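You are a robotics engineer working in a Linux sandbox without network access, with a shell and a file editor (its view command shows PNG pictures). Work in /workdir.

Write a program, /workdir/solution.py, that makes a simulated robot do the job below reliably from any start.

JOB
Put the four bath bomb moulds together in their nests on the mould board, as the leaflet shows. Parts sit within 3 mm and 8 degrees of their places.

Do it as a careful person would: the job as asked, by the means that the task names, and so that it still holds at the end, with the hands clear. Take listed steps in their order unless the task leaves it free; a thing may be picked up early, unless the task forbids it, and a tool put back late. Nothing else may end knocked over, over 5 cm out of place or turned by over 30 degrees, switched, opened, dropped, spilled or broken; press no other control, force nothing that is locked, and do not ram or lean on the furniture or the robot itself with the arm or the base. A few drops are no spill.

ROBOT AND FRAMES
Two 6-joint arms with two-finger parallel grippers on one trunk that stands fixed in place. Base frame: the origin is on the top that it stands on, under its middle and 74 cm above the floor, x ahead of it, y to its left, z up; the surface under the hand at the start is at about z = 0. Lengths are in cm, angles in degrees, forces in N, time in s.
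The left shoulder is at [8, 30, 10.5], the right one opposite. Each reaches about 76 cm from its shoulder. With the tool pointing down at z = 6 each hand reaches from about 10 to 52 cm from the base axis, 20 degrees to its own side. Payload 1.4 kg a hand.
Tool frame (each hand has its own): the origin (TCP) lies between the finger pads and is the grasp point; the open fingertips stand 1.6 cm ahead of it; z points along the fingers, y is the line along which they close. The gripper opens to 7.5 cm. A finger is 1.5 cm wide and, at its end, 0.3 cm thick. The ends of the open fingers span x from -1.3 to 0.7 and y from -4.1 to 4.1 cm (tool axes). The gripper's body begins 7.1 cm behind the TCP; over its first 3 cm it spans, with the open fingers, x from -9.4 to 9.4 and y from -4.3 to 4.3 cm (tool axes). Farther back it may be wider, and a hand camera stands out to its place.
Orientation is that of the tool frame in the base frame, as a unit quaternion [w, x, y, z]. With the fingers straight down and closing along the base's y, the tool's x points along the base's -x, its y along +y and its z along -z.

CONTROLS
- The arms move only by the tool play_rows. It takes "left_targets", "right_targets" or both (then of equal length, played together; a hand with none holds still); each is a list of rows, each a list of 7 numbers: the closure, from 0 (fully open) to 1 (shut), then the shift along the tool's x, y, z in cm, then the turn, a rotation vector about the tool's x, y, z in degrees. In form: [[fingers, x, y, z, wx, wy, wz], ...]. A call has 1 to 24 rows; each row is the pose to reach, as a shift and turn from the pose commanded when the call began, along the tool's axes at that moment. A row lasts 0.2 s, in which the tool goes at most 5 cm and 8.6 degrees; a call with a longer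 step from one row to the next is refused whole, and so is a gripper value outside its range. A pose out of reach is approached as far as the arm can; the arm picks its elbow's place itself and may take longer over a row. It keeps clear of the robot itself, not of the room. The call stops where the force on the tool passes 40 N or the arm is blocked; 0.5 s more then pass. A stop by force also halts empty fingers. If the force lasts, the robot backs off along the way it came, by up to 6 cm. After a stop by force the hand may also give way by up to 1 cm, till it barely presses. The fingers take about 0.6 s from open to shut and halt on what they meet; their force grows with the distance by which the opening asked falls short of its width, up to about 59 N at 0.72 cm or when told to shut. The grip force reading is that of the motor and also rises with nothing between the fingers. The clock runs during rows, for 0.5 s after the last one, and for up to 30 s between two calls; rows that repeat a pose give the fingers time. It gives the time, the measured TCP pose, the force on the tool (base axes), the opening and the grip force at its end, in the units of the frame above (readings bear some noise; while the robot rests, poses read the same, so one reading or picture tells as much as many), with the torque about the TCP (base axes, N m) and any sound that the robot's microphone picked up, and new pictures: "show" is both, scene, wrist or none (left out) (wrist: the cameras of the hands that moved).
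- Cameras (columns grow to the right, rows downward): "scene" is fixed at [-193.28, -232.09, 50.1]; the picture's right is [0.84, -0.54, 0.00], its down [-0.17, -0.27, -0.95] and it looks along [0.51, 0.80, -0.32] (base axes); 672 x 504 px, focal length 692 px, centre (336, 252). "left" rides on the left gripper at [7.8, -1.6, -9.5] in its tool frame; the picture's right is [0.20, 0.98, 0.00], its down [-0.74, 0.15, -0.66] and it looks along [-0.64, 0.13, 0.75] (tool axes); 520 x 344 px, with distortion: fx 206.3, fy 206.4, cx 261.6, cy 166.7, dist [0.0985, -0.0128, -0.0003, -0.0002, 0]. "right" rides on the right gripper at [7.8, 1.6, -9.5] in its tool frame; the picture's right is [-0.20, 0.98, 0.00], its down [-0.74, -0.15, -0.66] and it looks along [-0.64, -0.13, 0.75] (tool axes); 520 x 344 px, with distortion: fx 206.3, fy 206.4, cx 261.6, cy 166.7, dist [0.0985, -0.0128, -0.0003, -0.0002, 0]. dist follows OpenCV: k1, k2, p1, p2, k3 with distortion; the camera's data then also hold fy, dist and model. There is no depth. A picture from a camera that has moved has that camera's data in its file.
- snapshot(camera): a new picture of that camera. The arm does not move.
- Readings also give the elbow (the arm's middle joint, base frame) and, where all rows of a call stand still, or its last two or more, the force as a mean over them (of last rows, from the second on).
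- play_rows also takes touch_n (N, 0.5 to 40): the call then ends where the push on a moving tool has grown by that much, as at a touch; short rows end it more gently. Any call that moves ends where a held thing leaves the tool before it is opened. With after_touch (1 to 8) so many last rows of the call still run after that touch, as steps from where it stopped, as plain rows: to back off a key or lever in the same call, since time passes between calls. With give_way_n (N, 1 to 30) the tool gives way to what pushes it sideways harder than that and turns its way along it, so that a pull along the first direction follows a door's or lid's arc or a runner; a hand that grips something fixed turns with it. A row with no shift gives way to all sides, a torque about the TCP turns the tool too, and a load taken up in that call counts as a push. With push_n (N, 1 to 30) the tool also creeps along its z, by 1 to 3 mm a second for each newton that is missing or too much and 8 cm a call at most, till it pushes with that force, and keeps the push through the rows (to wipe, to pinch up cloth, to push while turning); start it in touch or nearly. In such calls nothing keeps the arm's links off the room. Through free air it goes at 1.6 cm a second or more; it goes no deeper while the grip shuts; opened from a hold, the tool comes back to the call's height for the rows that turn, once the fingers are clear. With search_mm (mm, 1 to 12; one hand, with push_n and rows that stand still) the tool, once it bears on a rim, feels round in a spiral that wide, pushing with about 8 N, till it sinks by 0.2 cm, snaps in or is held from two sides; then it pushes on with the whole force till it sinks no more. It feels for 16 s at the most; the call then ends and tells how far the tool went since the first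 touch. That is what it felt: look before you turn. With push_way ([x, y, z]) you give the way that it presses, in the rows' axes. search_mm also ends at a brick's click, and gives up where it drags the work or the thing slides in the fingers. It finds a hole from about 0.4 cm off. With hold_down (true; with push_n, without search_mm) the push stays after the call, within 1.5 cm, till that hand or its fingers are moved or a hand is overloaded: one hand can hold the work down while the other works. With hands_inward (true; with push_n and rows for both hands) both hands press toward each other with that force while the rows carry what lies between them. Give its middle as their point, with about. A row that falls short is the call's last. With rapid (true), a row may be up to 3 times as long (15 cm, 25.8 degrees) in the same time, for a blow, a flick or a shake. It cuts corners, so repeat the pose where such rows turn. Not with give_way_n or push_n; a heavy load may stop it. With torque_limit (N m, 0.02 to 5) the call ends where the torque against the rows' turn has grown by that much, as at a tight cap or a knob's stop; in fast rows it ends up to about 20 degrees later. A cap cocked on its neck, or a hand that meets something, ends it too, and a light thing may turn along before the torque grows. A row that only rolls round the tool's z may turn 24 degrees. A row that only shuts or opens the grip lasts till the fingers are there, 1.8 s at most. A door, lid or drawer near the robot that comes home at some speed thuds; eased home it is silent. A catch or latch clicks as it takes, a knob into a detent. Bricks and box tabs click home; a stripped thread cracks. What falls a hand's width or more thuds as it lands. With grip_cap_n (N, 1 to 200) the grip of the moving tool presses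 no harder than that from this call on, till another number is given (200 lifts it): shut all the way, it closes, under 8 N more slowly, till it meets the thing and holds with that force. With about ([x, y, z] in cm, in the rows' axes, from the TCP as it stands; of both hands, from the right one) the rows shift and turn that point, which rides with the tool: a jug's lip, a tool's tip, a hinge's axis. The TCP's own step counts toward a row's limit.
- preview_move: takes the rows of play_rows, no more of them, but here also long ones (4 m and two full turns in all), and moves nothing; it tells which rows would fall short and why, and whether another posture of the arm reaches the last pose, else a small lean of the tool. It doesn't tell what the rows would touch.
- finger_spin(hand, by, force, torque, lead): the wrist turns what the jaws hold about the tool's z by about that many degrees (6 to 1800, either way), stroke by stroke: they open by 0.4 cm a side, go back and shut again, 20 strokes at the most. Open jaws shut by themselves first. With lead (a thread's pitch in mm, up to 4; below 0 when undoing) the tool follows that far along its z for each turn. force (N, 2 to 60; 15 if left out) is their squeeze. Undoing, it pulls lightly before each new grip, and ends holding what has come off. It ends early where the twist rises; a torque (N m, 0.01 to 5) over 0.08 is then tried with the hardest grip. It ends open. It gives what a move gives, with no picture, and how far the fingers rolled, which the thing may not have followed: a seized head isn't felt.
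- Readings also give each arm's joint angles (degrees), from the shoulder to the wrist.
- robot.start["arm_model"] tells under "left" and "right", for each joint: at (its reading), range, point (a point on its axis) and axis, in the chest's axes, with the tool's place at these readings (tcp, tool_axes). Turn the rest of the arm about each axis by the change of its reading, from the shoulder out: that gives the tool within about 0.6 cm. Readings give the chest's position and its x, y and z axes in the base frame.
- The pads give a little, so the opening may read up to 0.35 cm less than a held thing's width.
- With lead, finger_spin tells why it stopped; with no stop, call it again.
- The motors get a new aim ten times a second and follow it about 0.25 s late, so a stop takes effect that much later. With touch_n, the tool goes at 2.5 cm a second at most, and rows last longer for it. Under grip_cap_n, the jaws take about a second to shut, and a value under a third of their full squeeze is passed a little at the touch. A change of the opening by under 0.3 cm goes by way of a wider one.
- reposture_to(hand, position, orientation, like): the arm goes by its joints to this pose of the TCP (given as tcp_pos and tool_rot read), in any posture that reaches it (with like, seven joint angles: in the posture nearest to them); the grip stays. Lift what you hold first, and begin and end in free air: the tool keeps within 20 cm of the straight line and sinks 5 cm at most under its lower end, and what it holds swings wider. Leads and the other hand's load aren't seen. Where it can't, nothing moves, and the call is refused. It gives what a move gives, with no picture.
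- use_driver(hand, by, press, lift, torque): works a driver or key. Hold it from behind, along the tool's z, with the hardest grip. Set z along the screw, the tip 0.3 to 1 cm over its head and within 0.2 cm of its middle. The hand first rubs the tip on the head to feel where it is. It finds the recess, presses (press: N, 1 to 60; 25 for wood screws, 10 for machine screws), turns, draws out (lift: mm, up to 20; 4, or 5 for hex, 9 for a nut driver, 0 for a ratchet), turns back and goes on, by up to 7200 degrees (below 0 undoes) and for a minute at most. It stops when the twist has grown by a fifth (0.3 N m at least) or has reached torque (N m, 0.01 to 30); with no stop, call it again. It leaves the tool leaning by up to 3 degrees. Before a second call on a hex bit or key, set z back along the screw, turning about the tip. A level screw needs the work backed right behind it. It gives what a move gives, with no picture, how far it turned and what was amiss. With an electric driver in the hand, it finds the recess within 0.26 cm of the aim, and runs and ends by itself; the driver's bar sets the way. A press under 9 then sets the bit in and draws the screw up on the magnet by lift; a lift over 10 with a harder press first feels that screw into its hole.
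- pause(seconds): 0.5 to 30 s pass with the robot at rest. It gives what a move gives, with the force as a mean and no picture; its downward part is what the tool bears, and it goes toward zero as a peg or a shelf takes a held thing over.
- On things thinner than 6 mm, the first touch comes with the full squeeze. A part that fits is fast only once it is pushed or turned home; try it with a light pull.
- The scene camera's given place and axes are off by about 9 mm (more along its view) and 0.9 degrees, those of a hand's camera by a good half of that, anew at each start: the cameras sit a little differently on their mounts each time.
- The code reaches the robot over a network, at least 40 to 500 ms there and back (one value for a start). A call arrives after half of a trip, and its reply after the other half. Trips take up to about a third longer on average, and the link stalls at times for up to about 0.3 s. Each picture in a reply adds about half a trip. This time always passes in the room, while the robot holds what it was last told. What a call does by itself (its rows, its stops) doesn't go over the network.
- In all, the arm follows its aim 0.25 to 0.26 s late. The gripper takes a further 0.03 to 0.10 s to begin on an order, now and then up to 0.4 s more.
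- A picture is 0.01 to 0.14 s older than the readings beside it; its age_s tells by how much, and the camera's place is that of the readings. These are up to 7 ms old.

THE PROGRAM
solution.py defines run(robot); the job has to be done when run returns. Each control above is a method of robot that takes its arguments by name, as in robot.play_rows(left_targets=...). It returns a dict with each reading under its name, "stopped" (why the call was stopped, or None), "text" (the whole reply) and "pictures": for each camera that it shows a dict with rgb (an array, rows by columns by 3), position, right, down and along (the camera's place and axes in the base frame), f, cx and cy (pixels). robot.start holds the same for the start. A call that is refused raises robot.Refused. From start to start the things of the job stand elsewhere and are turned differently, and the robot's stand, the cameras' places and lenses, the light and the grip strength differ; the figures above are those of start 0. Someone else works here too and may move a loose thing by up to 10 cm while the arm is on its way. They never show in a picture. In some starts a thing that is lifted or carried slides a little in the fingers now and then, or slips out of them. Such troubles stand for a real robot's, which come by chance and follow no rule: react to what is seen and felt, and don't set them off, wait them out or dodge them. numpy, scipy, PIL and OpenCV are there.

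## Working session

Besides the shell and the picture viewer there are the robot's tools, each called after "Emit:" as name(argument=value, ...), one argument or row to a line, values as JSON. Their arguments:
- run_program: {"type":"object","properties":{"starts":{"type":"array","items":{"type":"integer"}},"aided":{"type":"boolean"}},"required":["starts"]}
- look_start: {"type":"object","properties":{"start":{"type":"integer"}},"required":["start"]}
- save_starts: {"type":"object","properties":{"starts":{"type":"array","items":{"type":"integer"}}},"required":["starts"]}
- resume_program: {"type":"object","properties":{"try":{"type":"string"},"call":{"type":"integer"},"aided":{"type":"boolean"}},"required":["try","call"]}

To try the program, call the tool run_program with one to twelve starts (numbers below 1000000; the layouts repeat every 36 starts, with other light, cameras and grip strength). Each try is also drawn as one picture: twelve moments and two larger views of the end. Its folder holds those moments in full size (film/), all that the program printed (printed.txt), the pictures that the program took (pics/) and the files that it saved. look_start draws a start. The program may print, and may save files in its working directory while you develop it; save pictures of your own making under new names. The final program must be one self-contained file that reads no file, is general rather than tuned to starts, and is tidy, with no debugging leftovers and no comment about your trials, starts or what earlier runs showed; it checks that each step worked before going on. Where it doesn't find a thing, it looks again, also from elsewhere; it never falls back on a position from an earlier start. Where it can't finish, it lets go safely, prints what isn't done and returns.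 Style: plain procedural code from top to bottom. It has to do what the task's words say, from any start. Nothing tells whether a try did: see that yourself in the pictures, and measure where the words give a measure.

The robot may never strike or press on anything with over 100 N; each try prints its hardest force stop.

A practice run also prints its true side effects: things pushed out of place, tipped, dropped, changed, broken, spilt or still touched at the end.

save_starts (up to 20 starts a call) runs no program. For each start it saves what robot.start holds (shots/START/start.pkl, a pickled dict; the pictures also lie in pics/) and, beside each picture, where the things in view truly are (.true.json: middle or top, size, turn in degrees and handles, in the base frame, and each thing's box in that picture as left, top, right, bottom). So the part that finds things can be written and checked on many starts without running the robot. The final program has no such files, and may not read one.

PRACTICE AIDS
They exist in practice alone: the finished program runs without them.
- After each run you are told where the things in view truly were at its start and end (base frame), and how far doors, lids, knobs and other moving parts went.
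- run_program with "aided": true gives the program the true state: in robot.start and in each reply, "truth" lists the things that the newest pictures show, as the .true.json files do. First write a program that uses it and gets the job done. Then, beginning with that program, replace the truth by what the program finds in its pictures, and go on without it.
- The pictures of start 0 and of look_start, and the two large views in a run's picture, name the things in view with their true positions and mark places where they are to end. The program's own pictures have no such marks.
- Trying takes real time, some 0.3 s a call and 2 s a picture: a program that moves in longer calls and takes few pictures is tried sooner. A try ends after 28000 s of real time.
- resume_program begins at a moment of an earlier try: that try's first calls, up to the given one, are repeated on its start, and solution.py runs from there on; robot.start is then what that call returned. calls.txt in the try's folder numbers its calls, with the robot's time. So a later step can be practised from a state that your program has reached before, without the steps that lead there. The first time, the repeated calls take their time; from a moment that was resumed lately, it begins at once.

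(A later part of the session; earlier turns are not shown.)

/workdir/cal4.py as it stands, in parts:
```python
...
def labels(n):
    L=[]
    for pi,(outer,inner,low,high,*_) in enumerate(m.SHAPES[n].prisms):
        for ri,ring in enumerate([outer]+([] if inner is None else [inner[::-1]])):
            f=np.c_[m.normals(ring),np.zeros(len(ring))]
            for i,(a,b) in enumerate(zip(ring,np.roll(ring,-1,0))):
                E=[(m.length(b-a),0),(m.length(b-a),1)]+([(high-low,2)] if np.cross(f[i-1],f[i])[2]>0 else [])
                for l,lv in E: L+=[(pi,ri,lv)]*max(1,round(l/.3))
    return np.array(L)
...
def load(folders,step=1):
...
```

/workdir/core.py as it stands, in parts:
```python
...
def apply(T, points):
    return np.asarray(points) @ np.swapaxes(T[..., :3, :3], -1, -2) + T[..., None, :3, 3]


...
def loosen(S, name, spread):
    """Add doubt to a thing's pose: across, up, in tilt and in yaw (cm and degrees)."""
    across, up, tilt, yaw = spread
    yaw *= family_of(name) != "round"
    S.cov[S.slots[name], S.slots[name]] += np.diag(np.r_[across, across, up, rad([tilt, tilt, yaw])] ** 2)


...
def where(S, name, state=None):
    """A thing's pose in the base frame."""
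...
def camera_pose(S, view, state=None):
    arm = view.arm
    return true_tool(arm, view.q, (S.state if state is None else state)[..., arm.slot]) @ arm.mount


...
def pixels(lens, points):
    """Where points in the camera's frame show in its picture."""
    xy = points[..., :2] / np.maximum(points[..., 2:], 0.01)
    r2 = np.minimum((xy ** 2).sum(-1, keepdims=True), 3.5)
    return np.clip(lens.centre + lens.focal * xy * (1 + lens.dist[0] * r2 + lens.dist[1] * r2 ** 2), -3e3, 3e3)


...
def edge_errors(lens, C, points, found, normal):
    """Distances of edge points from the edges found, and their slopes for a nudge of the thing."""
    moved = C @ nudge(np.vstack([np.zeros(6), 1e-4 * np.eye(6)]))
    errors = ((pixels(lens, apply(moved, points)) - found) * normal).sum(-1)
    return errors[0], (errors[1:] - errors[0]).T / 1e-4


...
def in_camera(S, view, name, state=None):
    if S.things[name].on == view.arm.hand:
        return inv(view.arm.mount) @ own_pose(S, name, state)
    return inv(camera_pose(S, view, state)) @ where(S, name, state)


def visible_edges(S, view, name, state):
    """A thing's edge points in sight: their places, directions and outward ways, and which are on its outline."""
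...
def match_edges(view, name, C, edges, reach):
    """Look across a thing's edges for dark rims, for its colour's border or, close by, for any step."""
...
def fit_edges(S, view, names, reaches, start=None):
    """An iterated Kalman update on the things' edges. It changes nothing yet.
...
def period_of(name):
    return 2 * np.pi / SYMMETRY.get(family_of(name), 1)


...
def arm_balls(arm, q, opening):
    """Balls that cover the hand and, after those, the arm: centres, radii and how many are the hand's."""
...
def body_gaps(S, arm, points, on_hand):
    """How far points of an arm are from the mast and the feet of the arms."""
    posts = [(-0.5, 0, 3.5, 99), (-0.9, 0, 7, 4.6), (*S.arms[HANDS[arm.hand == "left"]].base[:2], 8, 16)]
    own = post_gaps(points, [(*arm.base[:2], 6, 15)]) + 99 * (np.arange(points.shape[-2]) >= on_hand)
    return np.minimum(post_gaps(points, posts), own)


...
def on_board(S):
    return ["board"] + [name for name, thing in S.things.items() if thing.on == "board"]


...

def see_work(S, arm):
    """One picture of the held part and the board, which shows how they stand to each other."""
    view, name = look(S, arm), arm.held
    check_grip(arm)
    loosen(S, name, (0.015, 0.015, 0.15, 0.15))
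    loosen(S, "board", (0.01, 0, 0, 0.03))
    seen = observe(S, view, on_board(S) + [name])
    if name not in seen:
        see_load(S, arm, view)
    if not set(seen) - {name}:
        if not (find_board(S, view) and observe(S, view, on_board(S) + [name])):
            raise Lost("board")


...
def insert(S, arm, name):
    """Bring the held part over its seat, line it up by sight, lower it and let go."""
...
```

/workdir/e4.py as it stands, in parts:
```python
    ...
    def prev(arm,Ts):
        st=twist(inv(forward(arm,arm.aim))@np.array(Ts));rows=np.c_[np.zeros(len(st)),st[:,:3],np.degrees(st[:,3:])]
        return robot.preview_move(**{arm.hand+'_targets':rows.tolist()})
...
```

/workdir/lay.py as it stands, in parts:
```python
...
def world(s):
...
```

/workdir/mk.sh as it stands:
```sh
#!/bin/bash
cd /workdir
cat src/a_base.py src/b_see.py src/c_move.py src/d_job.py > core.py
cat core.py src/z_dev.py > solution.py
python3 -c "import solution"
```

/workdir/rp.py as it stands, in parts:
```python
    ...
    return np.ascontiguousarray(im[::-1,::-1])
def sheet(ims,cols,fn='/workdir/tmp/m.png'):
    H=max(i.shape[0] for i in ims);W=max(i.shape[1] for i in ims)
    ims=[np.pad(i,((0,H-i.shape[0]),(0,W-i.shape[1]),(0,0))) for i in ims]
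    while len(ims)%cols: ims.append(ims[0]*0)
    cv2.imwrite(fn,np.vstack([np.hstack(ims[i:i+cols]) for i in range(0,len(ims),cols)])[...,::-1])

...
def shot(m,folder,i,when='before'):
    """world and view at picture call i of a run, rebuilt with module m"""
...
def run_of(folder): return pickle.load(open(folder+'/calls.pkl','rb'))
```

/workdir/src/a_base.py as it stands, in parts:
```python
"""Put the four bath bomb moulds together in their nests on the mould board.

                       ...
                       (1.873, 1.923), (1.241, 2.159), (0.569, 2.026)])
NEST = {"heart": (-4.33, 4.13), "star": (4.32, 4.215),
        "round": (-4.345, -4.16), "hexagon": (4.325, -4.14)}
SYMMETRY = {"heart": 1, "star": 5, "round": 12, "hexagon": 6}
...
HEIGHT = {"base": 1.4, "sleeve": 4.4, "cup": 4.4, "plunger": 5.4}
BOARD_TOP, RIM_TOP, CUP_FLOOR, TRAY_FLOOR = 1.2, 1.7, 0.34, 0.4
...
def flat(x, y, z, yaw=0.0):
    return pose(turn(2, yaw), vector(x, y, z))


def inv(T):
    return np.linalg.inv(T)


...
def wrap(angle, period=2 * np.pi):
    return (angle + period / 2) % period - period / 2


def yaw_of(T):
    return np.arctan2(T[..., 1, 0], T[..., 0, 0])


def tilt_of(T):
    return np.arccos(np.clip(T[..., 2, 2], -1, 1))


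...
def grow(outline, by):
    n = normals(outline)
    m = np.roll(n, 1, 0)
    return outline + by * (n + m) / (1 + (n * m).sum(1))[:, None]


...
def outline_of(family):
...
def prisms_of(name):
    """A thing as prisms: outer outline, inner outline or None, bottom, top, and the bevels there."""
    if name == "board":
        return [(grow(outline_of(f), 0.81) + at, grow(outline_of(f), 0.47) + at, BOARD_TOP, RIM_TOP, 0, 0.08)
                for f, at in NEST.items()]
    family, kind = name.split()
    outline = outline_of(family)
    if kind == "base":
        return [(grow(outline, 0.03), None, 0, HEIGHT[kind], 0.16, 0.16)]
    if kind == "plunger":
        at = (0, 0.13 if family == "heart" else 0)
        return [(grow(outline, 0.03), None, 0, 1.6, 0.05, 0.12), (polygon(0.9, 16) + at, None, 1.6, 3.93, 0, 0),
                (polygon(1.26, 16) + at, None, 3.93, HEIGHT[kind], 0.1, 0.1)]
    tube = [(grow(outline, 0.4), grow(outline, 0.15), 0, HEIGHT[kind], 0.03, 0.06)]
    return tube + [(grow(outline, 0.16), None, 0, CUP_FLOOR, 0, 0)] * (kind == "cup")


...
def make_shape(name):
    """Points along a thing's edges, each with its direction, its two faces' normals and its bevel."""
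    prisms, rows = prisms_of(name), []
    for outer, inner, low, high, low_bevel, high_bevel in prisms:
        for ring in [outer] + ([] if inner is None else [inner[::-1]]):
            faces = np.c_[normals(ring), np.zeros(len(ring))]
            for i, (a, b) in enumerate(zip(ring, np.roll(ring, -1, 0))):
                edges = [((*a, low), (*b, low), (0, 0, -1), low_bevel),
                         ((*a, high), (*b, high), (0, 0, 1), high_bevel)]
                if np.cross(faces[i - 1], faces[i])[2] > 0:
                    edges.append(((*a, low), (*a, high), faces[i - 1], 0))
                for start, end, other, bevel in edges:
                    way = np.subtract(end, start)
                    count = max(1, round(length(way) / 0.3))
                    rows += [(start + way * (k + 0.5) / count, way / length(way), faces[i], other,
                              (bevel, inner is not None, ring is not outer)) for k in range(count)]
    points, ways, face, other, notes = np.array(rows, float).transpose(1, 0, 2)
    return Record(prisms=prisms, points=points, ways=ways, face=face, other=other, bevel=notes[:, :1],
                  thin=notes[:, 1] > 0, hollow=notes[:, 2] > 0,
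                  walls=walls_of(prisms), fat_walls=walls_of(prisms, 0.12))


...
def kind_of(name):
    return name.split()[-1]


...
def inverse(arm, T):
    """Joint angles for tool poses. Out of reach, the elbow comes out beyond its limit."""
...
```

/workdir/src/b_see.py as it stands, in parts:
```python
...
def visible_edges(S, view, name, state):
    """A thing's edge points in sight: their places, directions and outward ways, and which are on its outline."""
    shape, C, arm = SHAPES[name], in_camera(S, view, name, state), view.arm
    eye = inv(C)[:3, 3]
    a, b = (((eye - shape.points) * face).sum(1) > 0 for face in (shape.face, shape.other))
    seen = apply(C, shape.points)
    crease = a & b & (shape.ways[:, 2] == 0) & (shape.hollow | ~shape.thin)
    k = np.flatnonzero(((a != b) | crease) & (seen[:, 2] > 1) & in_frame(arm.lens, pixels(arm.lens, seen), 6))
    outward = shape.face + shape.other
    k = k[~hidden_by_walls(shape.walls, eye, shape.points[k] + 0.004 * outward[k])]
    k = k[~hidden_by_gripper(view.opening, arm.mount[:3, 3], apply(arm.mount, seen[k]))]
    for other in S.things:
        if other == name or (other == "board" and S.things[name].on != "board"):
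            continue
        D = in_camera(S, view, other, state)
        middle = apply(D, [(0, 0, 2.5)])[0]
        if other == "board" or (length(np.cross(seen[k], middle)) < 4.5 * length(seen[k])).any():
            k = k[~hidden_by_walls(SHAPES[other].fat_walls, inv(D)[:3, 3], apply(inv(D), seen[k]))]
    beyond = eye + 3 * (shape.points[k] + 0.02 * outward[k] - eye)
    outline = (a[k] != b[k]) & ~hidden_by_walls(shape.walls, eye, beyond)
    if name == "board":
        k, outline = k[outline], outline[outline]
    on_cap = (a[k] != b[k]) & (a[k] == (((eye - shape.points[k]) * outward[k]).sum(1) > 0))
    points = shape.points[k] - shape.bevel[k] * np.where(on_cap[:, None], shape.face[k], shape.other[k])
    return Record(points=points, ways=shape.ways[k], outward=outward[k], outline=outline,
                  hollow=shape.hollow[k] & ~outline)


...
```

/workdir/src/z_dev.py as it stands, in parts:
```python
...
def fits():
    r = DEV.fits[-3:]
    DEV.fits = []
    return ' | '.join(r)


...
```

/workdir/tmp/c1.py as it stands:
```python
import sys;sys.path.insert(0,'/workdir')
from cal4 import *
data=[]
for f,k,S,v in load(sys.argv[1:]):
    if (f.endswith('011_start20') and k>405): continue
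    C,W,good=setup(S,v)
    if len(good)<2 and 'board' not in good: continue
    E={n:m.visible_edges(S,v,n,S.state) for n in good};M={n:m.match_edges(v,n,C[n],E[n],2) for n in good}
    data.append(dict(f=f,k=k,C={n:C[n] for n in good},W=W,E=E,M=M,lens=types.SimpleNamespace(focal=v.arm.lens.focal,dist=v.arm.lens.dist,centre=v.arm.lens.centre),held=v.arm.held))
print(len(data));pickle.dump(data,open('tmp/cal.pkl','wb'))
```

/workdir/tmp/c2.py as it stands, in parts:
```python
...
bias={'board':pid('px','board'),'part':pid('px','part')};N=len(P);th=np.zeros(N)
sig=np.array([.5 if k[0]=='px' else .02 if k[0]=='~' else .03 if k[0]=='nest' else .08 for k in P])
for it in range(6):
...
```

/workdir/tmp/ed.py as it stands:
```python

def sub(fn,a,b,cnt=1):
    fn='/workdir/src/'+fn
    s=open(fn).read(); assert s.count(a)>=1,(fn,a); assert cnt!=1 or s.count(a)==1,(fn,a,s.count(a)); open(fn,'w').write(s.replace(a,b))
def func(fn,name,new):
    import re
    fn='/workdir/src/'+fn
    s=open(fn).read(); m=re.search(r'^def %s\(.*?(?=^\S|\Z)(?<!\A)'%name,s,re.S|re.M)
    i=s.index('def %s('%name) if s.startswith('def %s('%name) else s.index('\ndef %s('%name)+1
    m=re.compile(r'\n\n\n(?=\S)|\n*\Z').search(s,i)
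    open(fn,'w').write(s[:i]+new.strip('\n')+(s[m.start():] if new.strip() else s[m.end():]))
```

```bash
cd /workdir/tmp; export OMP_NUM_THREADS=1 OPENBLAS_NUM_THREADS=1; cat > p1.py <<'E'
from ed import *
sub('a_base.py','''NEST = {"heart": (-4.33, 4.13), "star": (4.32, 4.215),
        "round": (-4.345, -4.16), "hexagon": (4.325, -4.14)}''','''NEST = {"heart": (-4.31, 4.115), "star": (4.3, 4.2),
        "round": (-4.315, -4.145), "hexagon": (4.3, -4.125)}''')
sub('a_base.py','grow(outline_of(f), 0.81) + at, grow(outline_of(f), 0.47) + at','grow(outline_of(f), 0.8) + at, grow(outline_of(f), 0.48) + at')
sub('a_base.py','''                if np.cross(faces[i - 1], faces[i])[2] > 0:''','''                if ring is outer and np.cross(faces[i - 1], faces[i])[2] > 0:''')
sub('b_see.py','''(shape.hollow | ~shape.thin)''','''~shape.thin''')
E
python3 p1.py; cd ..; sed -i 's/if np.cross(f\[i-1\],f\[i\])\[2\]>0 else/if ri==0 and np.cross(f[i-1],f[i])[2]>0 else/' cal4.py; sed -i "s/.03 if k\[0\]=='nest'/.06 if k[0]=='nest'/" tmp/c2.py; ./mk.sh; python3 tmp/c1.py runs/010_start0 runs/011_start9 runs/011_start20; python3 tmp/c2.py
```

```text
73
base 0 high 0.05(0.03); base 0 outer 0.00(0.01); base 0 0 highbev 0.04(0.02); base 0 0 lowbev -0.00(0.03); board 0 high -0.05(0.02); board 0 inner 0.04(0.01); board 0 outer -0.02(0.01); board 0 0 highbev -0.03(0.02); board 0 0 lowbev -0.01(0.03); board 0 1 highbev 0.04(0.03); board 0 1 lowbev -0.01(0.03); nest 0 x -0.01(0.03); nest 0 y 0.04(0.03); nest 1 x -0.01(0.02); nest 1 y 0.04(0.03); nest 2 x 0.01(0.03); nest 2 y 0.05(0.03); nest 3 x 0.00(0.03); nest 3 y 0.04(0.03); plunger 0 high 0.10(0.05); plunger 0 outer -0.00(0.02); plunger 0 0 highbev 0.02(0.04); plunger 0 0 lowbev -0.07(0.04); plunger 1 low 0.09(0.05); plunger 1 outer 0.00(0.02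); plunger 1 0 lowbev 0.04(0.06); plunger 2 high -0.00(0.04); plunger 2 low -0.02(0.04); plunger 2 outer 0.00(0.01); plunger 2 0 highbev 0.04(0.04); plunger 2 0 lowbev -0.06(0.06); px board 0.03(0.07); px part -0.07(0.05); tube 0 high -0.02(0.03); tube 0 inner 0.09(0.03); tube 0 outer 0.00(0.02); tube 0 0 highbev 0.01(0.01); tube 0 0 lowbev -0.01(0.03); tube 0 1 highbev 0.03(0.04); ~ heart base 0 -0.00(0.01); ~ heart board 0 -0.01(0.01); ~ hexagon board 0 0.00(0.01); ~ hexagon plunger 0 0.00(0.01); ~ hexagon plunger 2 -0.01(0.01); ~ round board 0 0.00(0.01); ~ round plunger 2 -0.00(0.02); ~ round tube 0 0.01(0.02); ~ star base 0 0.00(0.01); ~ star board 0 0.00(0.01); ~ star plunger 0 -0.00(0.01); ~ star tube 0 -0.01(0.02)
('base', 0, 0, 0, 'outl') 550 sure 0.92 med 0.18 good 0.81
('base', 0, 0, 1, 'crease') 1276 sure 0.97 med -0.03 good 0.87
('base', 0, 0, 1, 'outl') 1572 sure 0.99 med -0.04 good 0.84
('base', 0, 0, 2, 'outl') 695 sure 0.97 med 0.11 good 0.79
('board', 0, 0, 0, 'outl') 1603 sure 0.99 med -0.02 good 0.97
('board', 0, 0, 1, 'outl') 2046 sure 0.99 med -0.03 good 0.98
('board', 0, 0, 2, 'outl') 260 sure 0.97 med 0.09 good 0.88
('board', 0, 1, 0, 'outl') 1593 sure 0.98 med -0.02 good 0.97
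('board', 0, 1, 1, 'outl') 1255 sure 0.92 med -0.00 good 0.89
('plunger', 0, 0, 0, 'outl') 211 sure 0.95 med -0.03 good 0.82
('plunger', 0, 0, 1, 'crease') 206 sure 0.96 med 0.11 good 0.74
('plunger', 0, 0, 1, 'outl') 155 sure 0.95 med -0.08 good 0.87
('sleeve', 0, 0, 0, 'outl') 685 sure 0.77 med 0.01 good 0.67
('sleeve', 0, 0, 1, 'outl') 1270 sure 0.97 med 0.02 good 0.86
('sleeve', 0, 0, 1, 'sil') 413 sure 1.00 med -0.05 good 0.99
('sleeve', 0, 0, 2, 'outl') 1327 sure 1.00 med -0.04 good 0.90
('sleeve', 0, 0, 2, 'sil') 395 sure 0.99 med 0.06 good 0.96
('sleeve', 0, 1, 1, 'sil') 1075 sure 0.89 med 0.01 good 0.87
```

```bash
cd /workdir/tmp; export OMP_NUM_THREADS=1 OPENBLAS_NUM_THREADS=1; cat > p1.py <<'E'
from ed import *
sub('a_base.py','grow(outline_of(f), 0.8) + at, grow(outline_of(f), 0.48) + at, BOARD_TOP, RIM_TOP, 0, 0.08','grow(outline_of(f), 0.8) + at, grow(outline_of(f), 0.46) + at, BOARD_TOP, RIM_TOP, 0, 0.09')
sub('a_base.py','grow(outline, 0.4), grow(outline, 0.15), 0','grow(outline, 0.4), grow(outline, 0.1), 0')
E
python3 p1.py; cd ..; ./mk.sh; cat > tmp/re.py <<'E'
# refit see_work shots with the present model; relative error against the truth
import sys;sys.path.insert(0,'/workdir')
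import core as m,rp,numpy as np
np.set_printoptions(precision=2,suppress=True,linewidth=220,floatmode='fixed',sign=' ')
key=lambda n:'mould board' if n=='board' else n.replace(' ',' mould ')
def tp(t,n):
    T=m.flat(*t['centre'][:2],t['centre'][2]-(m.HEIGHT[m.kind_of(n)]/2 if n!='board' else t['centre'][2]),m.rad(t['yaw']))
    return T@m.flat(0,-.15,0) if 'star' in n else T
for f in sys.argv[1:]:
    D=rp.run_of(f);prev=None
    for k,sh in D['shots'].items():
        if sh['by'] not in('see_work',): continue
        S,v=rp.shot(m,f,k,'after');n=v.arm.held
        if not n or key(n) not in v.truth or 'mould board' not in v.truth: continue
        for x in m.on_board(S)[1:]: m.loosen(S,x,(.05,.03,0,1))
        m.loosen(S,n,(.1,.1,1,1));m.loosen(S,'board',(.2,.2,.3,1))
        fit=m.fit_edges(S,v,m.on_board(S)+[n],(5,3,3,2,2));old=m.inv(m.where(S,'board'))@m.where(S,n);S.state=fit.state
        W=m.inv(tp(v.truth['mould board'],'board'))@tp(v.truth[key(n)],n);E=m.inv(m.where(S,'board'))@m.where(S,n)
        cam=m.inv(m.where(S,'board'))@m.camera_pose(S,v)
        print(k,n,'h %.1f'%W[2,3],'old',old[:3,3]-W[:3,3],'new',E[:3,3]-W[:3,3],'yaw %.1f'%np.degrees(m.wrap(m.yaw_of(E)-m.yaw_of(W),m.period_of(n))),'tilt %.1f/%d'%(np.degrees(m.tilt_of(E)),v.truth[key(n)]['tilt']),' '.join('%d/%.2f'%x for x in fit.fits.values()))
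E
mv tmp/re.py tmp/refit.py; python3 tmp/refit.py runs/011_start20 runs/011_start9 runs/010_start0
```

```text
64 star base h 6.4 old [ 0.14 -0.02  0.12] new [ 0.04 -0.02 -0.03] yaw -0.8 tilt 0.5/1 242/0.95 72/0.82
67 star base h 2.8 old [ 0.15 -0.05  0.04] new [ 0.07 -0.07 -0.01] yaw 0.3 tilt 0.8/2 253/0.89 72/0.74
71 star base h 1.9 old [ 0.11 -0.02  0.09] new [ 0.02 -0.02  0.02] yaw -0.1 tilt 1.2/2 246/0.87 72/0.83
75 star base h 2.0 old [ 0.08 -0.07  0.03] new [-0.01 -0.08 -0.03] yaw -0.1 tilt 0.8/2 247/0.89 72/0.78
79 star base h 2.0 old [ 0.06 -0.07  0.07] new [-0.03 -0.09  0.02] yaw -0.0 tilt 0.4/2 248/0.89 72/0.82
83 star base h 2.0 old [ 0.07 -0.10  0.06] new [-0.01 -0.10 -0.02] yaw -0.3 tilt 0.8/2 246/0.89 72/0.76
108 heart base h 6.4 old [-0.12  0.05  0.07] new [-0.11  0.02 -0.05] yaw -0.1 tilt 0.7/2 186/0.88 48/0.81 55/0.87
111 heart base h 2.9 old [-0.18  0.04 -0.06] new [-0.14 -0.00 -0.10] yaw -1.5 tilt 0.8/2 202/0.78 81/0.69 56/0.71
115 heart base h 2.0 old [-0.15  0.02 -0.05] new [-0.09 -0.02 -0.07] yaw -0.9 tilt 0.9/2 202/0.70 76/0.67 56/0.62
119 heart base h 2.2 old [-0.17  0.01 -0.11] new [-0.11 -0.04 -0.15] yaw -1.3 tilt 0.7/2 196/0.78 76/0.62 56/0.68
123 heart base h 2.1 old [-0.23  0.08 -0.08] new [-0.17  0.05 -0.10] yaw -1.3 tilt 0.6/2 196/0.77 78/0.72 56/0.68
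127 heart base h 1.9 old [-0.14  0.02 -0.02] new [-0.05 -0.02 -0.04] yaw -1.8 tilt 0.8/2 197/0.71 78/0.68 56/0.62
131 heart base h 2.2 old [-0.19  0.05 -0.02] new [-0.16  0.03 -0.08] yaw -1.6 tilt 0.8/2 196/0.78 80/0.65 56/0.64
135 heart base h 6.4 old [-0.13  0.05  0.07] new [-0.13  0.09 -0.08] yaw -0.5 tilt 1.1/3 189/0.89 61/0.75 55/0.82
139 heart base h 2.8 old [-0.19  0.08 -0.02] new [-0.15  0.06 -0.08] yaw -1.4 tilt 1.2/3 195/0.82 79/0.63 56/0.66
143 heart base h 2.0 old [-0.22  0.03 -0.05] new [-0.13 -0.02 -0.07] yaw -1.7 tilt 1.1/2 195/0.74 79/0.71 56/0.59
147 heart base h 2.2 old [-0.17  0.03 -0.06] new [-0.11  0.01 -0.11] yaw -1.2 tilt 0.8/2 197/0.79 78/0.67 56/0.66
151 heart base h 2.2 old [-0.14  0.04 -0.09] new [-0.08  0.01 -0.13] yaw -2.4 tilt 1.1/3 196/0.75 81/0.65 56/0.61
155 heart base h 2.1 old [-0.13 -0.02 -0.01] new [-0.10 -0.02 -0.07] yaw -2.6 tilt 0.7/3 199/0.73 80/0.68 56/0.62
159 heart base h 2.1 old [-0.20  0.04 -0.07] new [-0.11  0.01 -0.09] yaw -2.4 tilt 1.1/3 199/0.74 83/0.71 56/0.68
190 star sleeve h 7.0 old [ 0.13 -0.30  0.39] new [ 0.05 -0.18  0.11] yaw 0.1 tilt 0.5/0 129/0.77 54/0.80 78/0.82 112/0.88
193 star sleeve h 3.4 old [ 0.06 -0.31  0.31] new [ 0.02 -0.16  0.02] yaw -0.7 tilt 0.1/0 151/0.70 67/0.87 33/0.85 113/0.88
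197 star sleeve h 2.5 old [ 0.12 -0.33  0.31] new [ 0.08 -0.16  0.01] yaw 0.1 tilt 0.6/0 161/0.73 67/0.87 0/0.00 113/0.88
201 star sleeve h 2.6 old [ 0.09 -0.27  0.35] new [ 0.06 -0.12  0.07] yaw 0.2 tilt 0.2/0 158/0.71 67/0.88 10/0.80 114/0.80
205 star sleeve h 2.6 old [ 0.10 -0.35  0.33] new [ 0.06 -0.17  0.01] yaw 0.2 tilt 0.6/0 162/0.73 67/0.87 0/0.00 114/0.88
209 star sleeve h 2.6 old [ 0.13 -0.30  0.37] new [ 0.08 -0.12  0.06] yaw 0.3 tilt 0.5/0 160/0.74 67/0.81 0/0.00 114/0.86
213 star sleeve h 2.6 old [ 0.10 -0.29  0.32] new [ 0.07 -0.13  0.03] yaw 0.0 tilt 0.3/0 159/0.70 67/0.81 9/0.89 114/0.79
220 star sleeve h 1.2 old [ 0.10 -0.30  0.32] new [ 0.06 -0.07  0.02] yaw 0.3 tilt 0.6/0 170/0.72 66/0.77 0/0.00 114/0.87
245 star sleeve h 6.9 old [ 0.06 -0.33  0.46] new [-0.02 -0.18  0.11] yaw -0.5 tilt 0.7/0 142/0.75 60/0.80 69/0.86 114/0.86
249 star sleeve h 3.2 old [ 0.11 -0.32  0.32] new [ 0.06 -0.13  0.01] yaw 0.4 tilt 0.3/0 161/0.71 67/0.82 21/0.86 114/0.87
253 star sleeve h 3.5 old [ 0.14 -0.27  0.28] new [ 0.09 -0.11 -0.02] yaw -0.4 tilt 0.2/0 162/0.74 67/0.84 28/0.82 114/0.93
257 star sleeve h 2.5 old [ 0.13 -0.35  0.34] new [ 0.08 -0.18  0.04] yaw -0.4 tilt 0.8/0 167/0.71 67/0.79 0/0.00 114/0.96
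261 star sleeve h 2.6 old [ 0.10 -0.27  0.36] new [ 0.05 -0.11  0.07] yaw -0.3 tilt 0.4/0 166/0.73 67/0.79 0/0.00 112/0.81
265 star sleeve h 2.6 old [ 0.03 -0.37  0.28] new [-0.02 -0.18 -0.03] yaw 0.4 tilt 0.4/0 168/0.72 67/0.84 0/0.00 114/0.87
269 star sleeve h 2.7 old [ 0.11 -0.34  0.30] new [ 0.06 -0.17  0.02] yaw 0.6 tilt 0.3/0 163/0.72 67/0.81 0/0.00 114/0.86
276 star sleeve h 1.2 old [ 0.07 -0.31  0.30] new [ 0.02 -0.06 -0.02] yaw 0.4 tilt 0.3/0 173/0.74 66/0.83 0/0.00 114/0.88
301 star sleeve h 6.8 old [ 0.02 -0.34  0.41] new [-0.03 -0.19  0.08] yaw 0.1 tilt 0.6/1 148/0.71 55/0.80 60/0.90 113/0.82
304 star sleeve h 3.4 old [ 0.05 -0.31  0.41] new [ 0.02 -0.12  0.06] yaw -0.4 tilt 0.4/0 166/0.73 67/0.82 21/1.00 113/0.90
308 star sleeve h 2.6 old [ 0.03 -0.38  0.36] new [-0.01 -0.19  0.01] yaw -0.4 tilt 0.6/1 171/0.74 67/0.81 0/0.00 113/0.81
312 star sleeve h 2.5 old [ 0.07 -0.43  0.37] new [ 0.02 -0.23  0.02] yaw -0.1 tilt 1.1/1 172/0.72 67/0.76 0/0.00 113/0.91
316 star sleeve h 2.6 old [ 0.01 -0.37  0.40] new [-0.02 -0.18  0.08] yaw -0.3 tilt 0.5/1 169/0.75 67/0.81 0/0.00 100/0.86
320 star sleeve h 2.6 old [ 0.10 -0.38  0.35] new [ 0.07 -0.20  0.02] yaw -0.2 tilt 0.6/1 171/0.76 67/0.85 0/0.00 106/0.86
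324 star sleeve h 2.6 old [ 0.10 -0.33  0.38] new [ 0.06 -0.14  0.04] yaw -0.2 tilt 0.9/1 173/0.73 67/0.82 0/0.00 113/0.88
331 star sleeve h 1.2 old [ 0.03 -0.33  0.38] new [-0.02 -0.11  0.07] yaw 0.1 tilt 0.6/1 165/0.75 66/0.77 0/0.00 113/0.86
334 star sleeve h 1.2 old [ 0.03 -0.32  0.37] new [-0.02 -0.11  0.07] yaw 0.2 tilt 0.5/0 167/0.76 66/0.83 0/0.00 113/0.85
339 star sleeve h 6.7 old [ 0.02 -0.45  0.51] new [-0.04 -0.24  0.12] yaw -0.0 tilt 0.9/1 151/0.83 55/0.84 66/0.82 113/0.81
342 star sleeve h 6.7 old [ 0.13 -0.40  0.47] new [ 0.06 -0.22  0.15] yaw -0.1 tilt 1.0/1 151/0.82 55/0.80 66/0.85 113/0.78
346 star sleeve h 3.3 old [ 0.14 -0.37  0.39] new [ 0.09 -0.21  0.09] yaw -0.7 tilt 0.1/0 167/0.73 57/0.81 32/0.84 113/0.90
350 star sleeve h 2.4 old [ 0.08 -0.40  0.38] new [ 0.03 -0.22  0.06] yaw -0.6 tilt 0.9/1 168/0.71 57/0.77 12/1.00 113/0.88
354 star sleeve h 2.6 old [ 0.09 -0.36  0.36] new [ 0.05 -0.20  0.06] yaw -0.7 tilt 0.4/0 165/0.76 57/0.86 17/0.82 113/0.78
358 star sleeve h 2.5 old [ 0.14 -0.37  0.38] new [ 0.10 -0.21  0.07] yaw -0.2 tilt 0.7/1 168/0.78 57/0.82 13/0.85 113/0.84
362 star sleeve h 2.6 old [ 0.08 -0.37  0.34] new [ 0.03 -0.18  0.02] yaw -0.6 tilt 0.5/0 167/0.77 57/0.74 15/0.67 113/0.85
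366 star sleeve h 2.5 old [ 0.12 -0.37  0.42] new [ 0.09 -0.20  0.10] yaw -0.4 tilt 0.7/1 167/0.79 57/0.86 16/0.62 113/0.85
393 star sleeve h 7.2 old [ 0.11 -0.25  0.37] new [ 0.06 -0.06  0.07] yaw -0.6 tilt 1.5/2 137/0.79 57/0.82 73/0.84 112/0.87
397 star sleeve h 3.4 old [ 0.06 -0.23  0.31] new [ 0.02 -0.07  0.06] yaw -0.5 tilt 2.1/2 146/0.77 67/0.78 43/0.81 112/0.92
401 star sleeve h 2.6 old [ 0.06 -0.27  0.24] new [ 0.02 -0.09  0.01] yaw -0.7 tilt 1.5/2 163/0.74 67/0.85 19/0.89 113/0.81
405 star sleeve h 2.7 old [ 0.08 -0.33  0.29] new [ 0.03 -0.15  0.04] yaw -0.0 tilt 1.8/2 155/0.79 67/0.87 23/0.83 106/0.83
412 star sleeve h 2.5 old [ 0.14 -0.45  0.30] new [ 0.10 -0.32  0.11] yaw 0.1 tilt 4.3/4 147/0.71 57/0.82 26/0.88 110/0.80
415 star sleeve h 2.4 old [ 0.08  0.34 -0.25] new [-0.01  0.38 -0.17] yaw -1.0 tilt 9.7/23 117/0.63 45/0.56 55/0.67 95/0.38
419 star sleeve h 7.2 old [ 0.00 -0.05 -0.10] new [-0.08  0.01 -0.12] yaw -0.7 tilt 2.8/29 114/0.61 47/0.81 75/0.48 121/0.31
422 star sleeve h 7.5 old [ 0.07  0.05 -0.10] new [-0.00  0.08 -0.20] yaw -2.3 tilt 4.0/29 97/0.65 42/0.83 74/0.49 117/0.32
91 star base h 6.4 old [ 0.08 -0.06  0.12] new [-0.03 -0.06  0.00] yaw 0.5 tilt 1.3/2 358/0.98 72/0.74
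95 star base h 2.6 old [ 0.06 -0.05  0.04] new [-0.04 -0.06 -0.04] yaw -0.1 tilt 1.0/2 277/0.96 71/0.87
99 star base h 3.0 old [ 0.02 -0.01 -0.00] new [-0.09 -0.02 -0.06] yaw 0.3 tilt 0.2/1 287/0.94 72/0.83
103 star base h 2.0 old [ 0.00  0.01 -0.03] new [-0.10  0.03 -0.12] yaw -0.1 tilt 0.7/2 266/0.94 69/0.72
107 star base h 2.0 old [ 0.05 -0.02 -0.02] new [-0.04 -0.03 -0.08] yaw 0.2 tilt 1.1/2 266/0.92 72/0.79
110 star base h 2.0 old [ 0.00  0.00  0.02] new [-0.08 -0.02 -0.04] yaw 0.0 tilt 0.7/2 264/0.94 73/0.79
```

```bash
cd /workdir; export OMP_NUM_THREADS=1 OPENBLAS_NUM_THREADS=1; rm -f tmp/m.png; python3 - <<'E'
import core as m,rp,numpy as np,cv2
f='runs/011_start20'
S,v=rp.shot(m,f,205,'after');n=v.arm.held
for x in m.on_board(S)[1:]: m.loosen(S,x,(.05,.03,0,1))
m.loosen(S,n,(.1,.1,1,1));m.loosen(S,'board',(.2,.2,.3,1))
fit=m.fit_edges(S,v,m.on_board(S)+[n],(5,3,3,2,2));S.state=fit.state
sc=4
im=cv2.resize(v.rgb,None,fx=sc,fy=sc,interpolation=cv2.INTER_CUBIC)
for n in m.on_board(S)+[n]:
    e=m.visible_edges(S,v,n,S.state);C=m.in_camera(S,v,n)
    if not len(e.points): continue
    sp,no,su=m.match_edges(v,n,C,e,2);er=m.edge_errors(v.arm.lens,C,e.points,sp,no)[0]
    for u,x,s in zip(m.pixels(v.arm.lens,m.apply(C,e.points)),er,su):
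        cv2.circle(im,tuple(int(round(x)) for x in (u+.5)*sc-.5),2,(0,255,0) if s>.2 and abs(x)<.8 else (255,0,0) if s>.2 and x>0 else (0,0,255) if s>.2 else (255,0,255),-1)
im=im[::-1,::-1]
cv2.imwrite('tmp/m.png',im[100:1100,350:1750,::-1])
E
```

```text
(no output)
```

View /workdir/tmp/m.png

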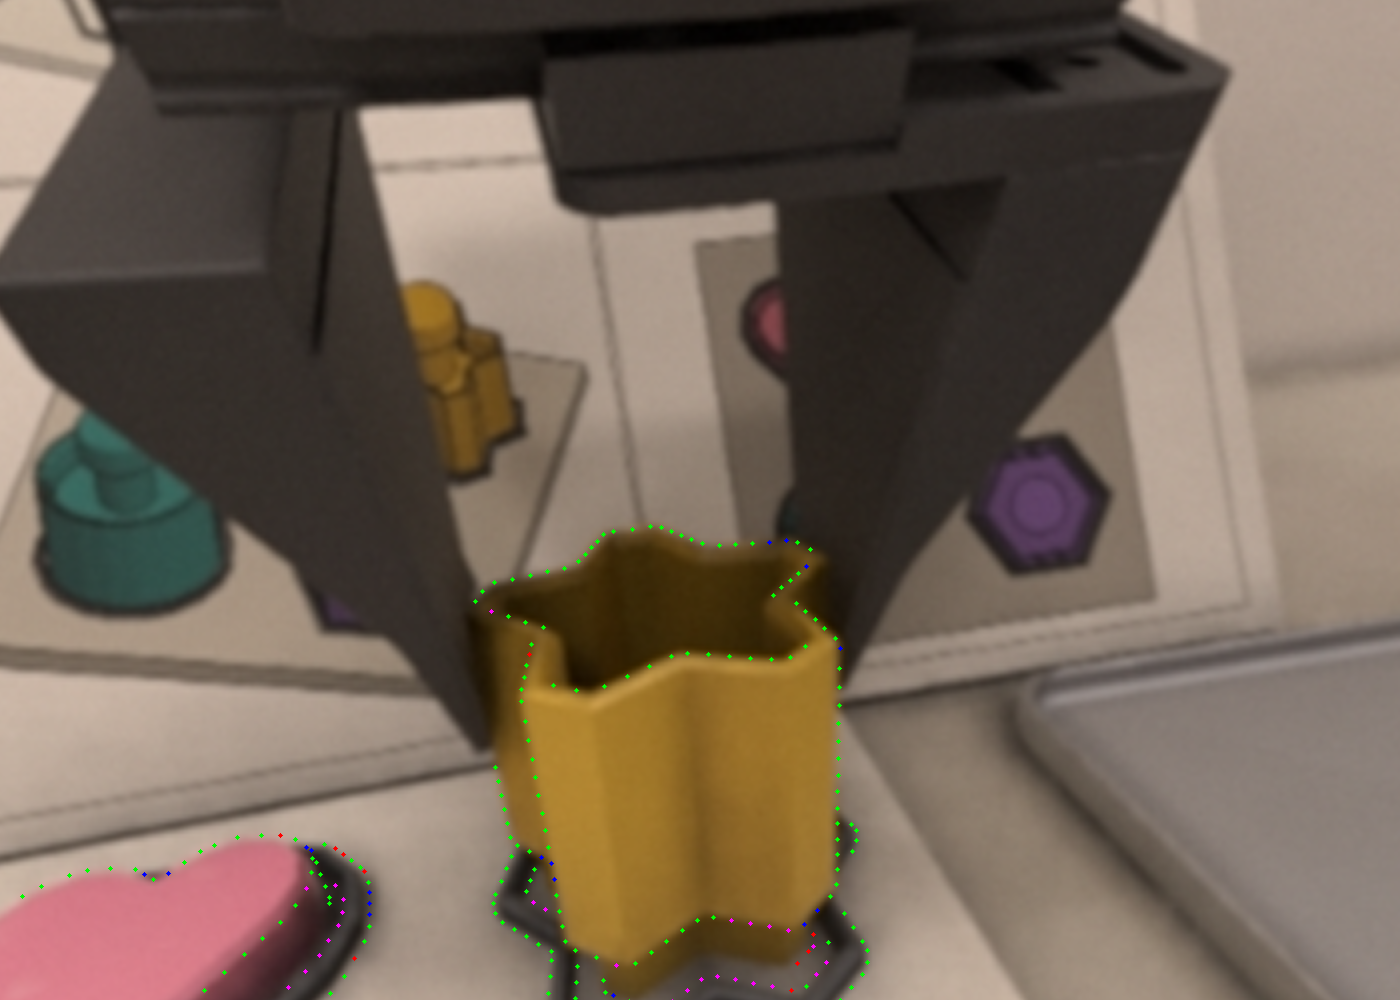

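```bash
cd /workdir; export OMP_NUM_THREADS=1 OPENBLAS_NUM_THREADS=1; rm -f tmp/m.png; cat > ov.py <<'E'
import numpy as np,cv2
def ov(m,S,v,names,sc=3):
    im=cv2.resize(v.rgb,None,fx=sc,fy=sc,interpolation=cv2.INTER_CUBIC)
    for n in names:
        e=m.visible_edges(S,v,n,S.state);C=m.in_camera(S,v,n)
        if not len(e.points): continue
        sp,no,su=m.match_edges(v,n,C,e,2);er=m.edge_errors(v.arm.lens,C,e.points,sp,no)[0]
        for u,x,s in zip(m.pixels(v.arm.lens,m.apply(C,e.points)),er,su):
            cv2.circle(im,tuple(int(round(x)) for x in (u+.5)*sc-.5),1+(sc>3),(0,255,0) if s>.2 and abs(x)<.8 else (255,0,0) if s>.2 and x>0 else (0,0,255) if s>.2 else (255,0,255),-1)
    return np.ascontiguousarray(im[::-1,::-1])
E
python3 - <<'E'
import core as m,rp,numpy as np,cv2,ov
f='runs/011_start20'
S,v=rp.shot(m,f,205,'after');n=v.arm.held
for x in m.on_board(S)[1:]: m.loosen(S,x,(.05,.03,0,1))
m.loosen(S,n,(.1,.1,1,1));m.loosen(S,'board',(.2,.2,.3,1))
fit=m.fit_edges(S,v,m.on_board(S)+[n],(5,3,3,2,2));S.state=fit.state
im=ov.ov(m,S,v,m.on_board(S)+[n],4)
cv2.imwrite('tmp/m.png',im[850:,100:1500,::-1])
E
```

```text
(no output)
```

View /workdir/tmp/m.png

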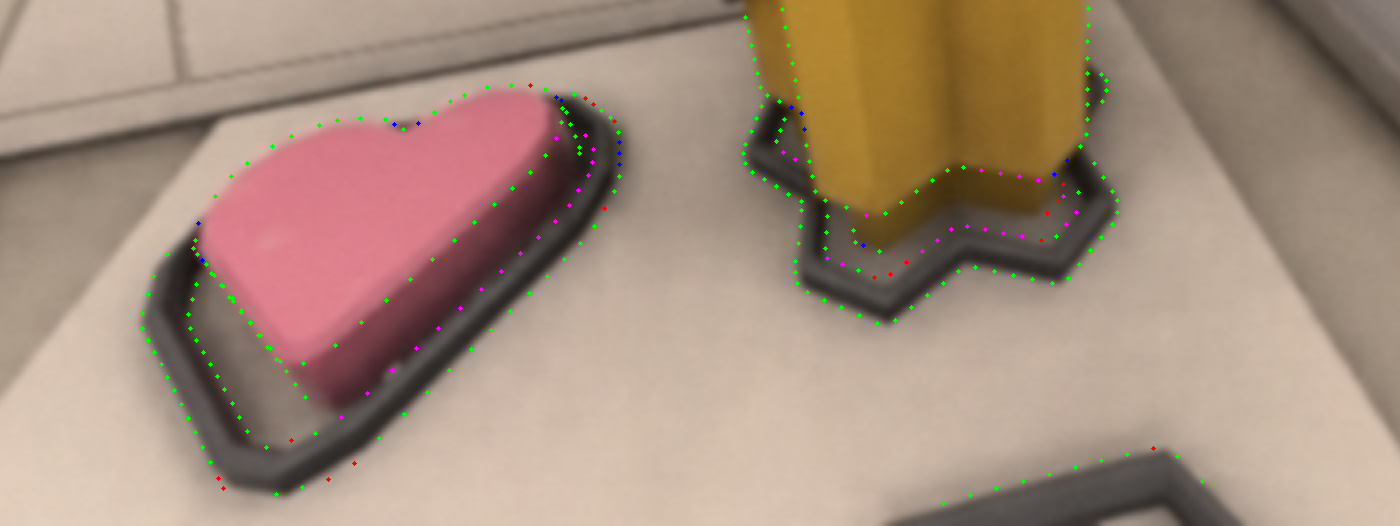

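```bash
cd /workdir; python3 - <<'E'
import pickle,glob,collections,re
c=collections.Counter()
for f in sorted(glob.glob('runs/*/calls.pkl')):
    D=pickle.load(open(f,'rb'))
    calls=D['calls'] if isinstance(D,dict) else D
    for x in calls:
        if x[0]=='preview_move' and isinstance(x[2],dict):
            c[(f[5:16],re.sub(r'[-\d.]+','#',x[2]['text'])[:420])]+=1
for k,v in c.most_common(12): print(v,k)
E
ls runs/008_start16 runs/009_start0; cat dg.py; head -c 1500 runs/009_start0/printed.txt
```

```text
4 ('010_start0/', 'every row is in reach')
2 ('011_start9/', 'every row is in reach')
runs/008_start16:
calls.txt
film
film.png
pics
prev.pkl
printed.txt
solution.py

runs/009_start0:
film
film.png
log.txt
pics
printed.txt
solution.py
import core as m,numpy as np
np.set_printoptions(precision=1,suppress=True,linewidth=200)
def diag(S,n,top=4):
    g=m.GRASPS[n];W=m.where(S,n);print(n,W[:3,3],np.degrees(m.yaw_of(W)),'rel leaflet',(m.inv(S.leaflet)@W)[:2,3])
    rows=[]
    for h,arm in S.arms.items():
        P=W@g.poses;op=g.openings
        TT=np.stack([P,m.backed_off(P,g.depth+2.5)]);q=m.inverse(arm,TT);room=np.degrees(m.joint_room(q-S.state[arm.slot][:6]))
        gap=m.clearance(S,arm,q,op,[n])[0]
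        sc=np.minimum((room-1)/3,gap).min(0);print(h,(sc>0).sum())
        for k in np.argsort(-sc)[:top]:
            j=gap[:,k].argmin();pts,r,nh=m.arm_balls(arm,q[j,k],op[k])
            c={'body':m.body_gaps(S,arm,pts,nh)-r+.3,'floor':pts[:,2]-1-r+9*(r==0)*(np.arange(len(r))%16<2)}
            for i,b in enumerate(m.leaflet_boxes()): c['leaf%d'%i]=(m.hull_gaps(pts,m.apply(S.leaflet,b))-r)/2-.15
            c['wall']=S.leaflet[0,3]+22-pts[:,0]-r
            for o in m.ORDER:
                if o!=n and o in S.things: c[o]=m.post_gaps(pts,m.posts_of(S,o))-.5-r
            w=min(c,key=lambda w:c[w].min())
            rows.append((sc[k],'   %s room %s (j%d) gap %s %s pt%d pol %s cost %.1f'%(h,room[:,k],np.minimum(q-m.JOINT_LOW,m.JOINT_HIGH-q)[:,k].min(0).argmin(),gap[:,k],w,c[w].argmin(),m.to_polar(arm,P[k])[1:6]*[1,1,57.3,57.3,57.3],g.costs[k])))
    for r in sorted(rows)[::-1][:top]: print(r[1])
tre'])) > .5 or abs(o.get('tilt', 0) - t.get('tilt', 0)) > 8) and t['name'].replace(' mould', '') not in [a.held for a in DEV.S.arms.values()] + [DEV.last]:
                                                                                                                                                                              ^^^^^^^^^^
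AttributeError: 'NoneType' object has no attribute 'arms'

Traceback (most recent call last):
  File "solution.py", line 1839, in run
    print('done', len(S.done), 'calls', len(DEV.calls), 'real', round(time.time() - DEV.t0), 'cpu', round(time.process_time()))
                      ^^^^^^
AttributeError: 'NoneType' object has no attribute 'done'
```

```bash
cd /workdir; python3 - <<'E'
import pickle,collections,re
D=pickle.load(open('runs/008_start16/prev.pkl','rb'))
print(type(D),len(D))
x=D[0] if isinstance(D,list) else list(D.items())[0]
print(str(x)[:600])
c=collections.Counter()
def walk(x):
    if isinstance(x,str): c[re.sub(r'[-\d.]+','#',x)[:330]]+=1
    elif isinstance(x,(list,tuple)):
        for y in x: walk(y)
    elif isinstance(x,dict):
        for y in x.values(): walk(y)
walk(D)
for k,v in c.most_common(10): print(v,k)
E
grep -n "preview" runs/008_start16/solution.py | head; sed -n '/^def run/,$p' runs/008_start16/solution.py | tail -40
```

```text
<class 'list'> 460
('base', 'left', array([[ 0.15664079, -0.98544766,  0.06600428, 21.56615472],
       [-0.90811917, -0.16997912, -0.38265739, 30.28465187],
       [ 0.38830818,  0.        , -0.92152958,  2.5811971 ],
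       [ 0.        ,  0.        ,  0.        ,  1.        ]]), 'every row is in reach')
460 left
260 base
239 every row is in reach
200 mast
144 left hand would fall short: row # (row #: the arm would meet the robot's body; short by # cm and # degrees; no clear posture reaches the last pose from here; it does with the tool turned by [#, #, #] degrees about the base axes)
73 left hand would fall short: row # (row #: the arm would meet the robot's body; short by # cm and # degrees; no clear posture reaches the last pose from here)
2 left hand would fall short: row # (row #: the arm would meet the robot's body; short by # cm and # degrees; another posture of the arm reaches the last pose)
1 left hand would fall short: row # (row #: the arm would meet the other arm; short by # cm and # degrees; no clear posture reaches the last pose from here; it does with the tool turned by [#, #, #] degrees about the base axes)
1 left hand would fall short: row #, # (row #: the arm would meet the robot's body; short by # cm and # degrees; no clear posture reaches the last pose from here; it does with the tool turned by [#, #, #] degrees about the base axes)
1627:        return robot.preview_move(**{arm.hand+'_targets':rows.tolist()})
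        find_parts(S, view, ORDER)
    missing = [name for name in ORDER if name not in S.things]
    if missing:
        search_parts(S, missing)
    find_leaflet(S, S.views)
    for name in ORDER:
        for _ in range(3):
            if name not in S.done:
                put_in_place(S, name)
    for arm in S.arms.values():
        park(S, arm)

import pickle
def run(robot):
    S=new_world(robot);rng=np.random.default_rng(1);out=[]
    for arm in S.arms.values():
        swing_to(S, arm, np.r_[to_polar(arm, tool_now(S, arm))[0], home_of(arm)[1:]]);swing_to(S, arm, home_of(arm))
    def prev(arm,Ts):
        st=twist(inv(forward(arm,arm.aim))@np.array(Ts));rows=np.c_[np.zeros(len(st)),st[:,:3],np.degrees(st[:,3:])]
        return robot.preview_move(**{arm.hand+'_targets':rows.tolist()})
    def sync(arm,p):
        swing_to(S,arm,p);T=from_polar(arm,p);x,y,z,w=Rotation.from_matrix(T[:3,:3]).as_quat();q=inverse(arm,T)
        take_readings(arm,robot.reposture_to(hand=arm.hand,position=T[:3,3].tolist(),orientation=[w,x,y,z]));arm.aim=q
    arm=S.arms['left'];sync(arm,(0,22,14,0,.1,0,0));n=0
    while len(out)<260:
        p=np.r_[rng.uniform(-.8,.8),rng.uniform(7.5,16),rng.uniform(1.5,9),rad(rng.uniform(-110,110)),rad(rng.uniform(-40,15)),0,0]
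        T=from_polar(arm,p)
        if joint_room(inverse(arm,T))<rad(2): continue
        v=p.copy();v[1]=22;v[2]=9
        if joint_room(inverse(arm,from_polar(arm,v)))<rad(2): continue
        r=prev(arm,[from_polar(arm,v),T]);out.append(('base','left',T,r['text']))
        if n<3: print({k:v for k,v in r.items() if k!='pictures'});n+=1
    sync(arm,(-.8,26,14,0,.2,0,0))
    while len(out)<460:
        a=rng.uniform(-1.3,1.3);d=rng.uniform(6,13);X=np.array([d*np.cos(a),d*np.sin(a),rng.uniform(1.5,14)]);b=np.arctan2(*(X-arm.base)[1::-1])
        p=np.r_[b,length((X-arm.base)[:2]),X[2],rad(rng.uniform(-110,110)),rad(rng.uniform(-20,30)),0,0];T=from_polar(arm,p)
        v=p.copy();v[0]=-.8
        if min(joint_room(inverse(arm,T)),joint_room(inverse(arm,from_polar(arm,v))))<rad(2): continue
        out.append(('mast','left',T,prev(arm,[from_polar(arm,v),T])['text']))
    pickle.dump(out,open('prev.pkl','wb'))
```

```bash
cd /workdir; python3 - <<'E'
import pickle,numpy as np,core as m,lay
S,T=lay.world(16)
D=pickle.load(open('runs/008_start16/prev.pkl','rb'))
arm=S.arms['left']
for kind in('base','mast'):
    g=[];ok=[]
    for k,h,P,t in D:
        if k!=kind: continue
        p,r,n=m.arm_balls(arm,m.inverse(arm,P),7.5);g.append((m.body_gaps(S,arm,p,n)-r).min());ok.append('every' in t)
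    g,ok=np.array(g),np.array(ok)
    print(kind,[(a,int(((g>=a)&(g<a+.5)).sum()),round(ok[(g>=a)&(g<a+.5)].mean(),2)) for a in np.arange(-3,3.5,.5) if ((g>=a)&(g<a+.5)).any()])
E
```

```text
base [(np.float64(-3.0), 10, np.float64(0.0)), (np.float64(-2.5), 18, np.float64(0.0)), (np.float64(-2.0), 18, np.float64(0.06)), (np.float64(-1.5), 18, np.float64(0.11)), (np.float64(-1.0), 15, np.float64(0.07)), (np.float64(-0.5), 20, np.float64(0.15)), (np.float64(0.0), 14, np.float64(0.43)), (np.float64(0.5), 21, np.float64(0.76)), (np.float64(1.0), 20, np.float64(0.85)), (np.float64(1.5), 17, np.float64(1.0)), (np.float64(2.0), 12, np.float64(1.0)), (np.float64(2.5), 19, np.float64(1.0)), (np.float64(3.0), 14, np.float64(1.0))]
mast [(np.float64(-3.0), 25, np.float64(0.28)), (np.float64(-2.5), 16, np.float64(0.31)), (np.float64(-2.0), 8, np.float64(0.5)), (np.float64(-1.5), 12, np.float64(0.67)), (np.float64(-1.0), 16, np.float64(0.81)), (np.float64(-0.5), 15, np.float64(0.8)), (np.float64(0.0), 11, np.float64(0.82)), (np.float64(0.5), 9, np.float64(1.0)), (np.float64(1.0), 5, np.float64(1.0)), (np.float64(1.5), 6, np.float64(1.0)), (np.float64(2.0), 9, np.float64(1.0)), (np.float64(2.5), 3, np.float64(1.0)), (np.float64(3.0), 2, np.float64(1.0))]
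```

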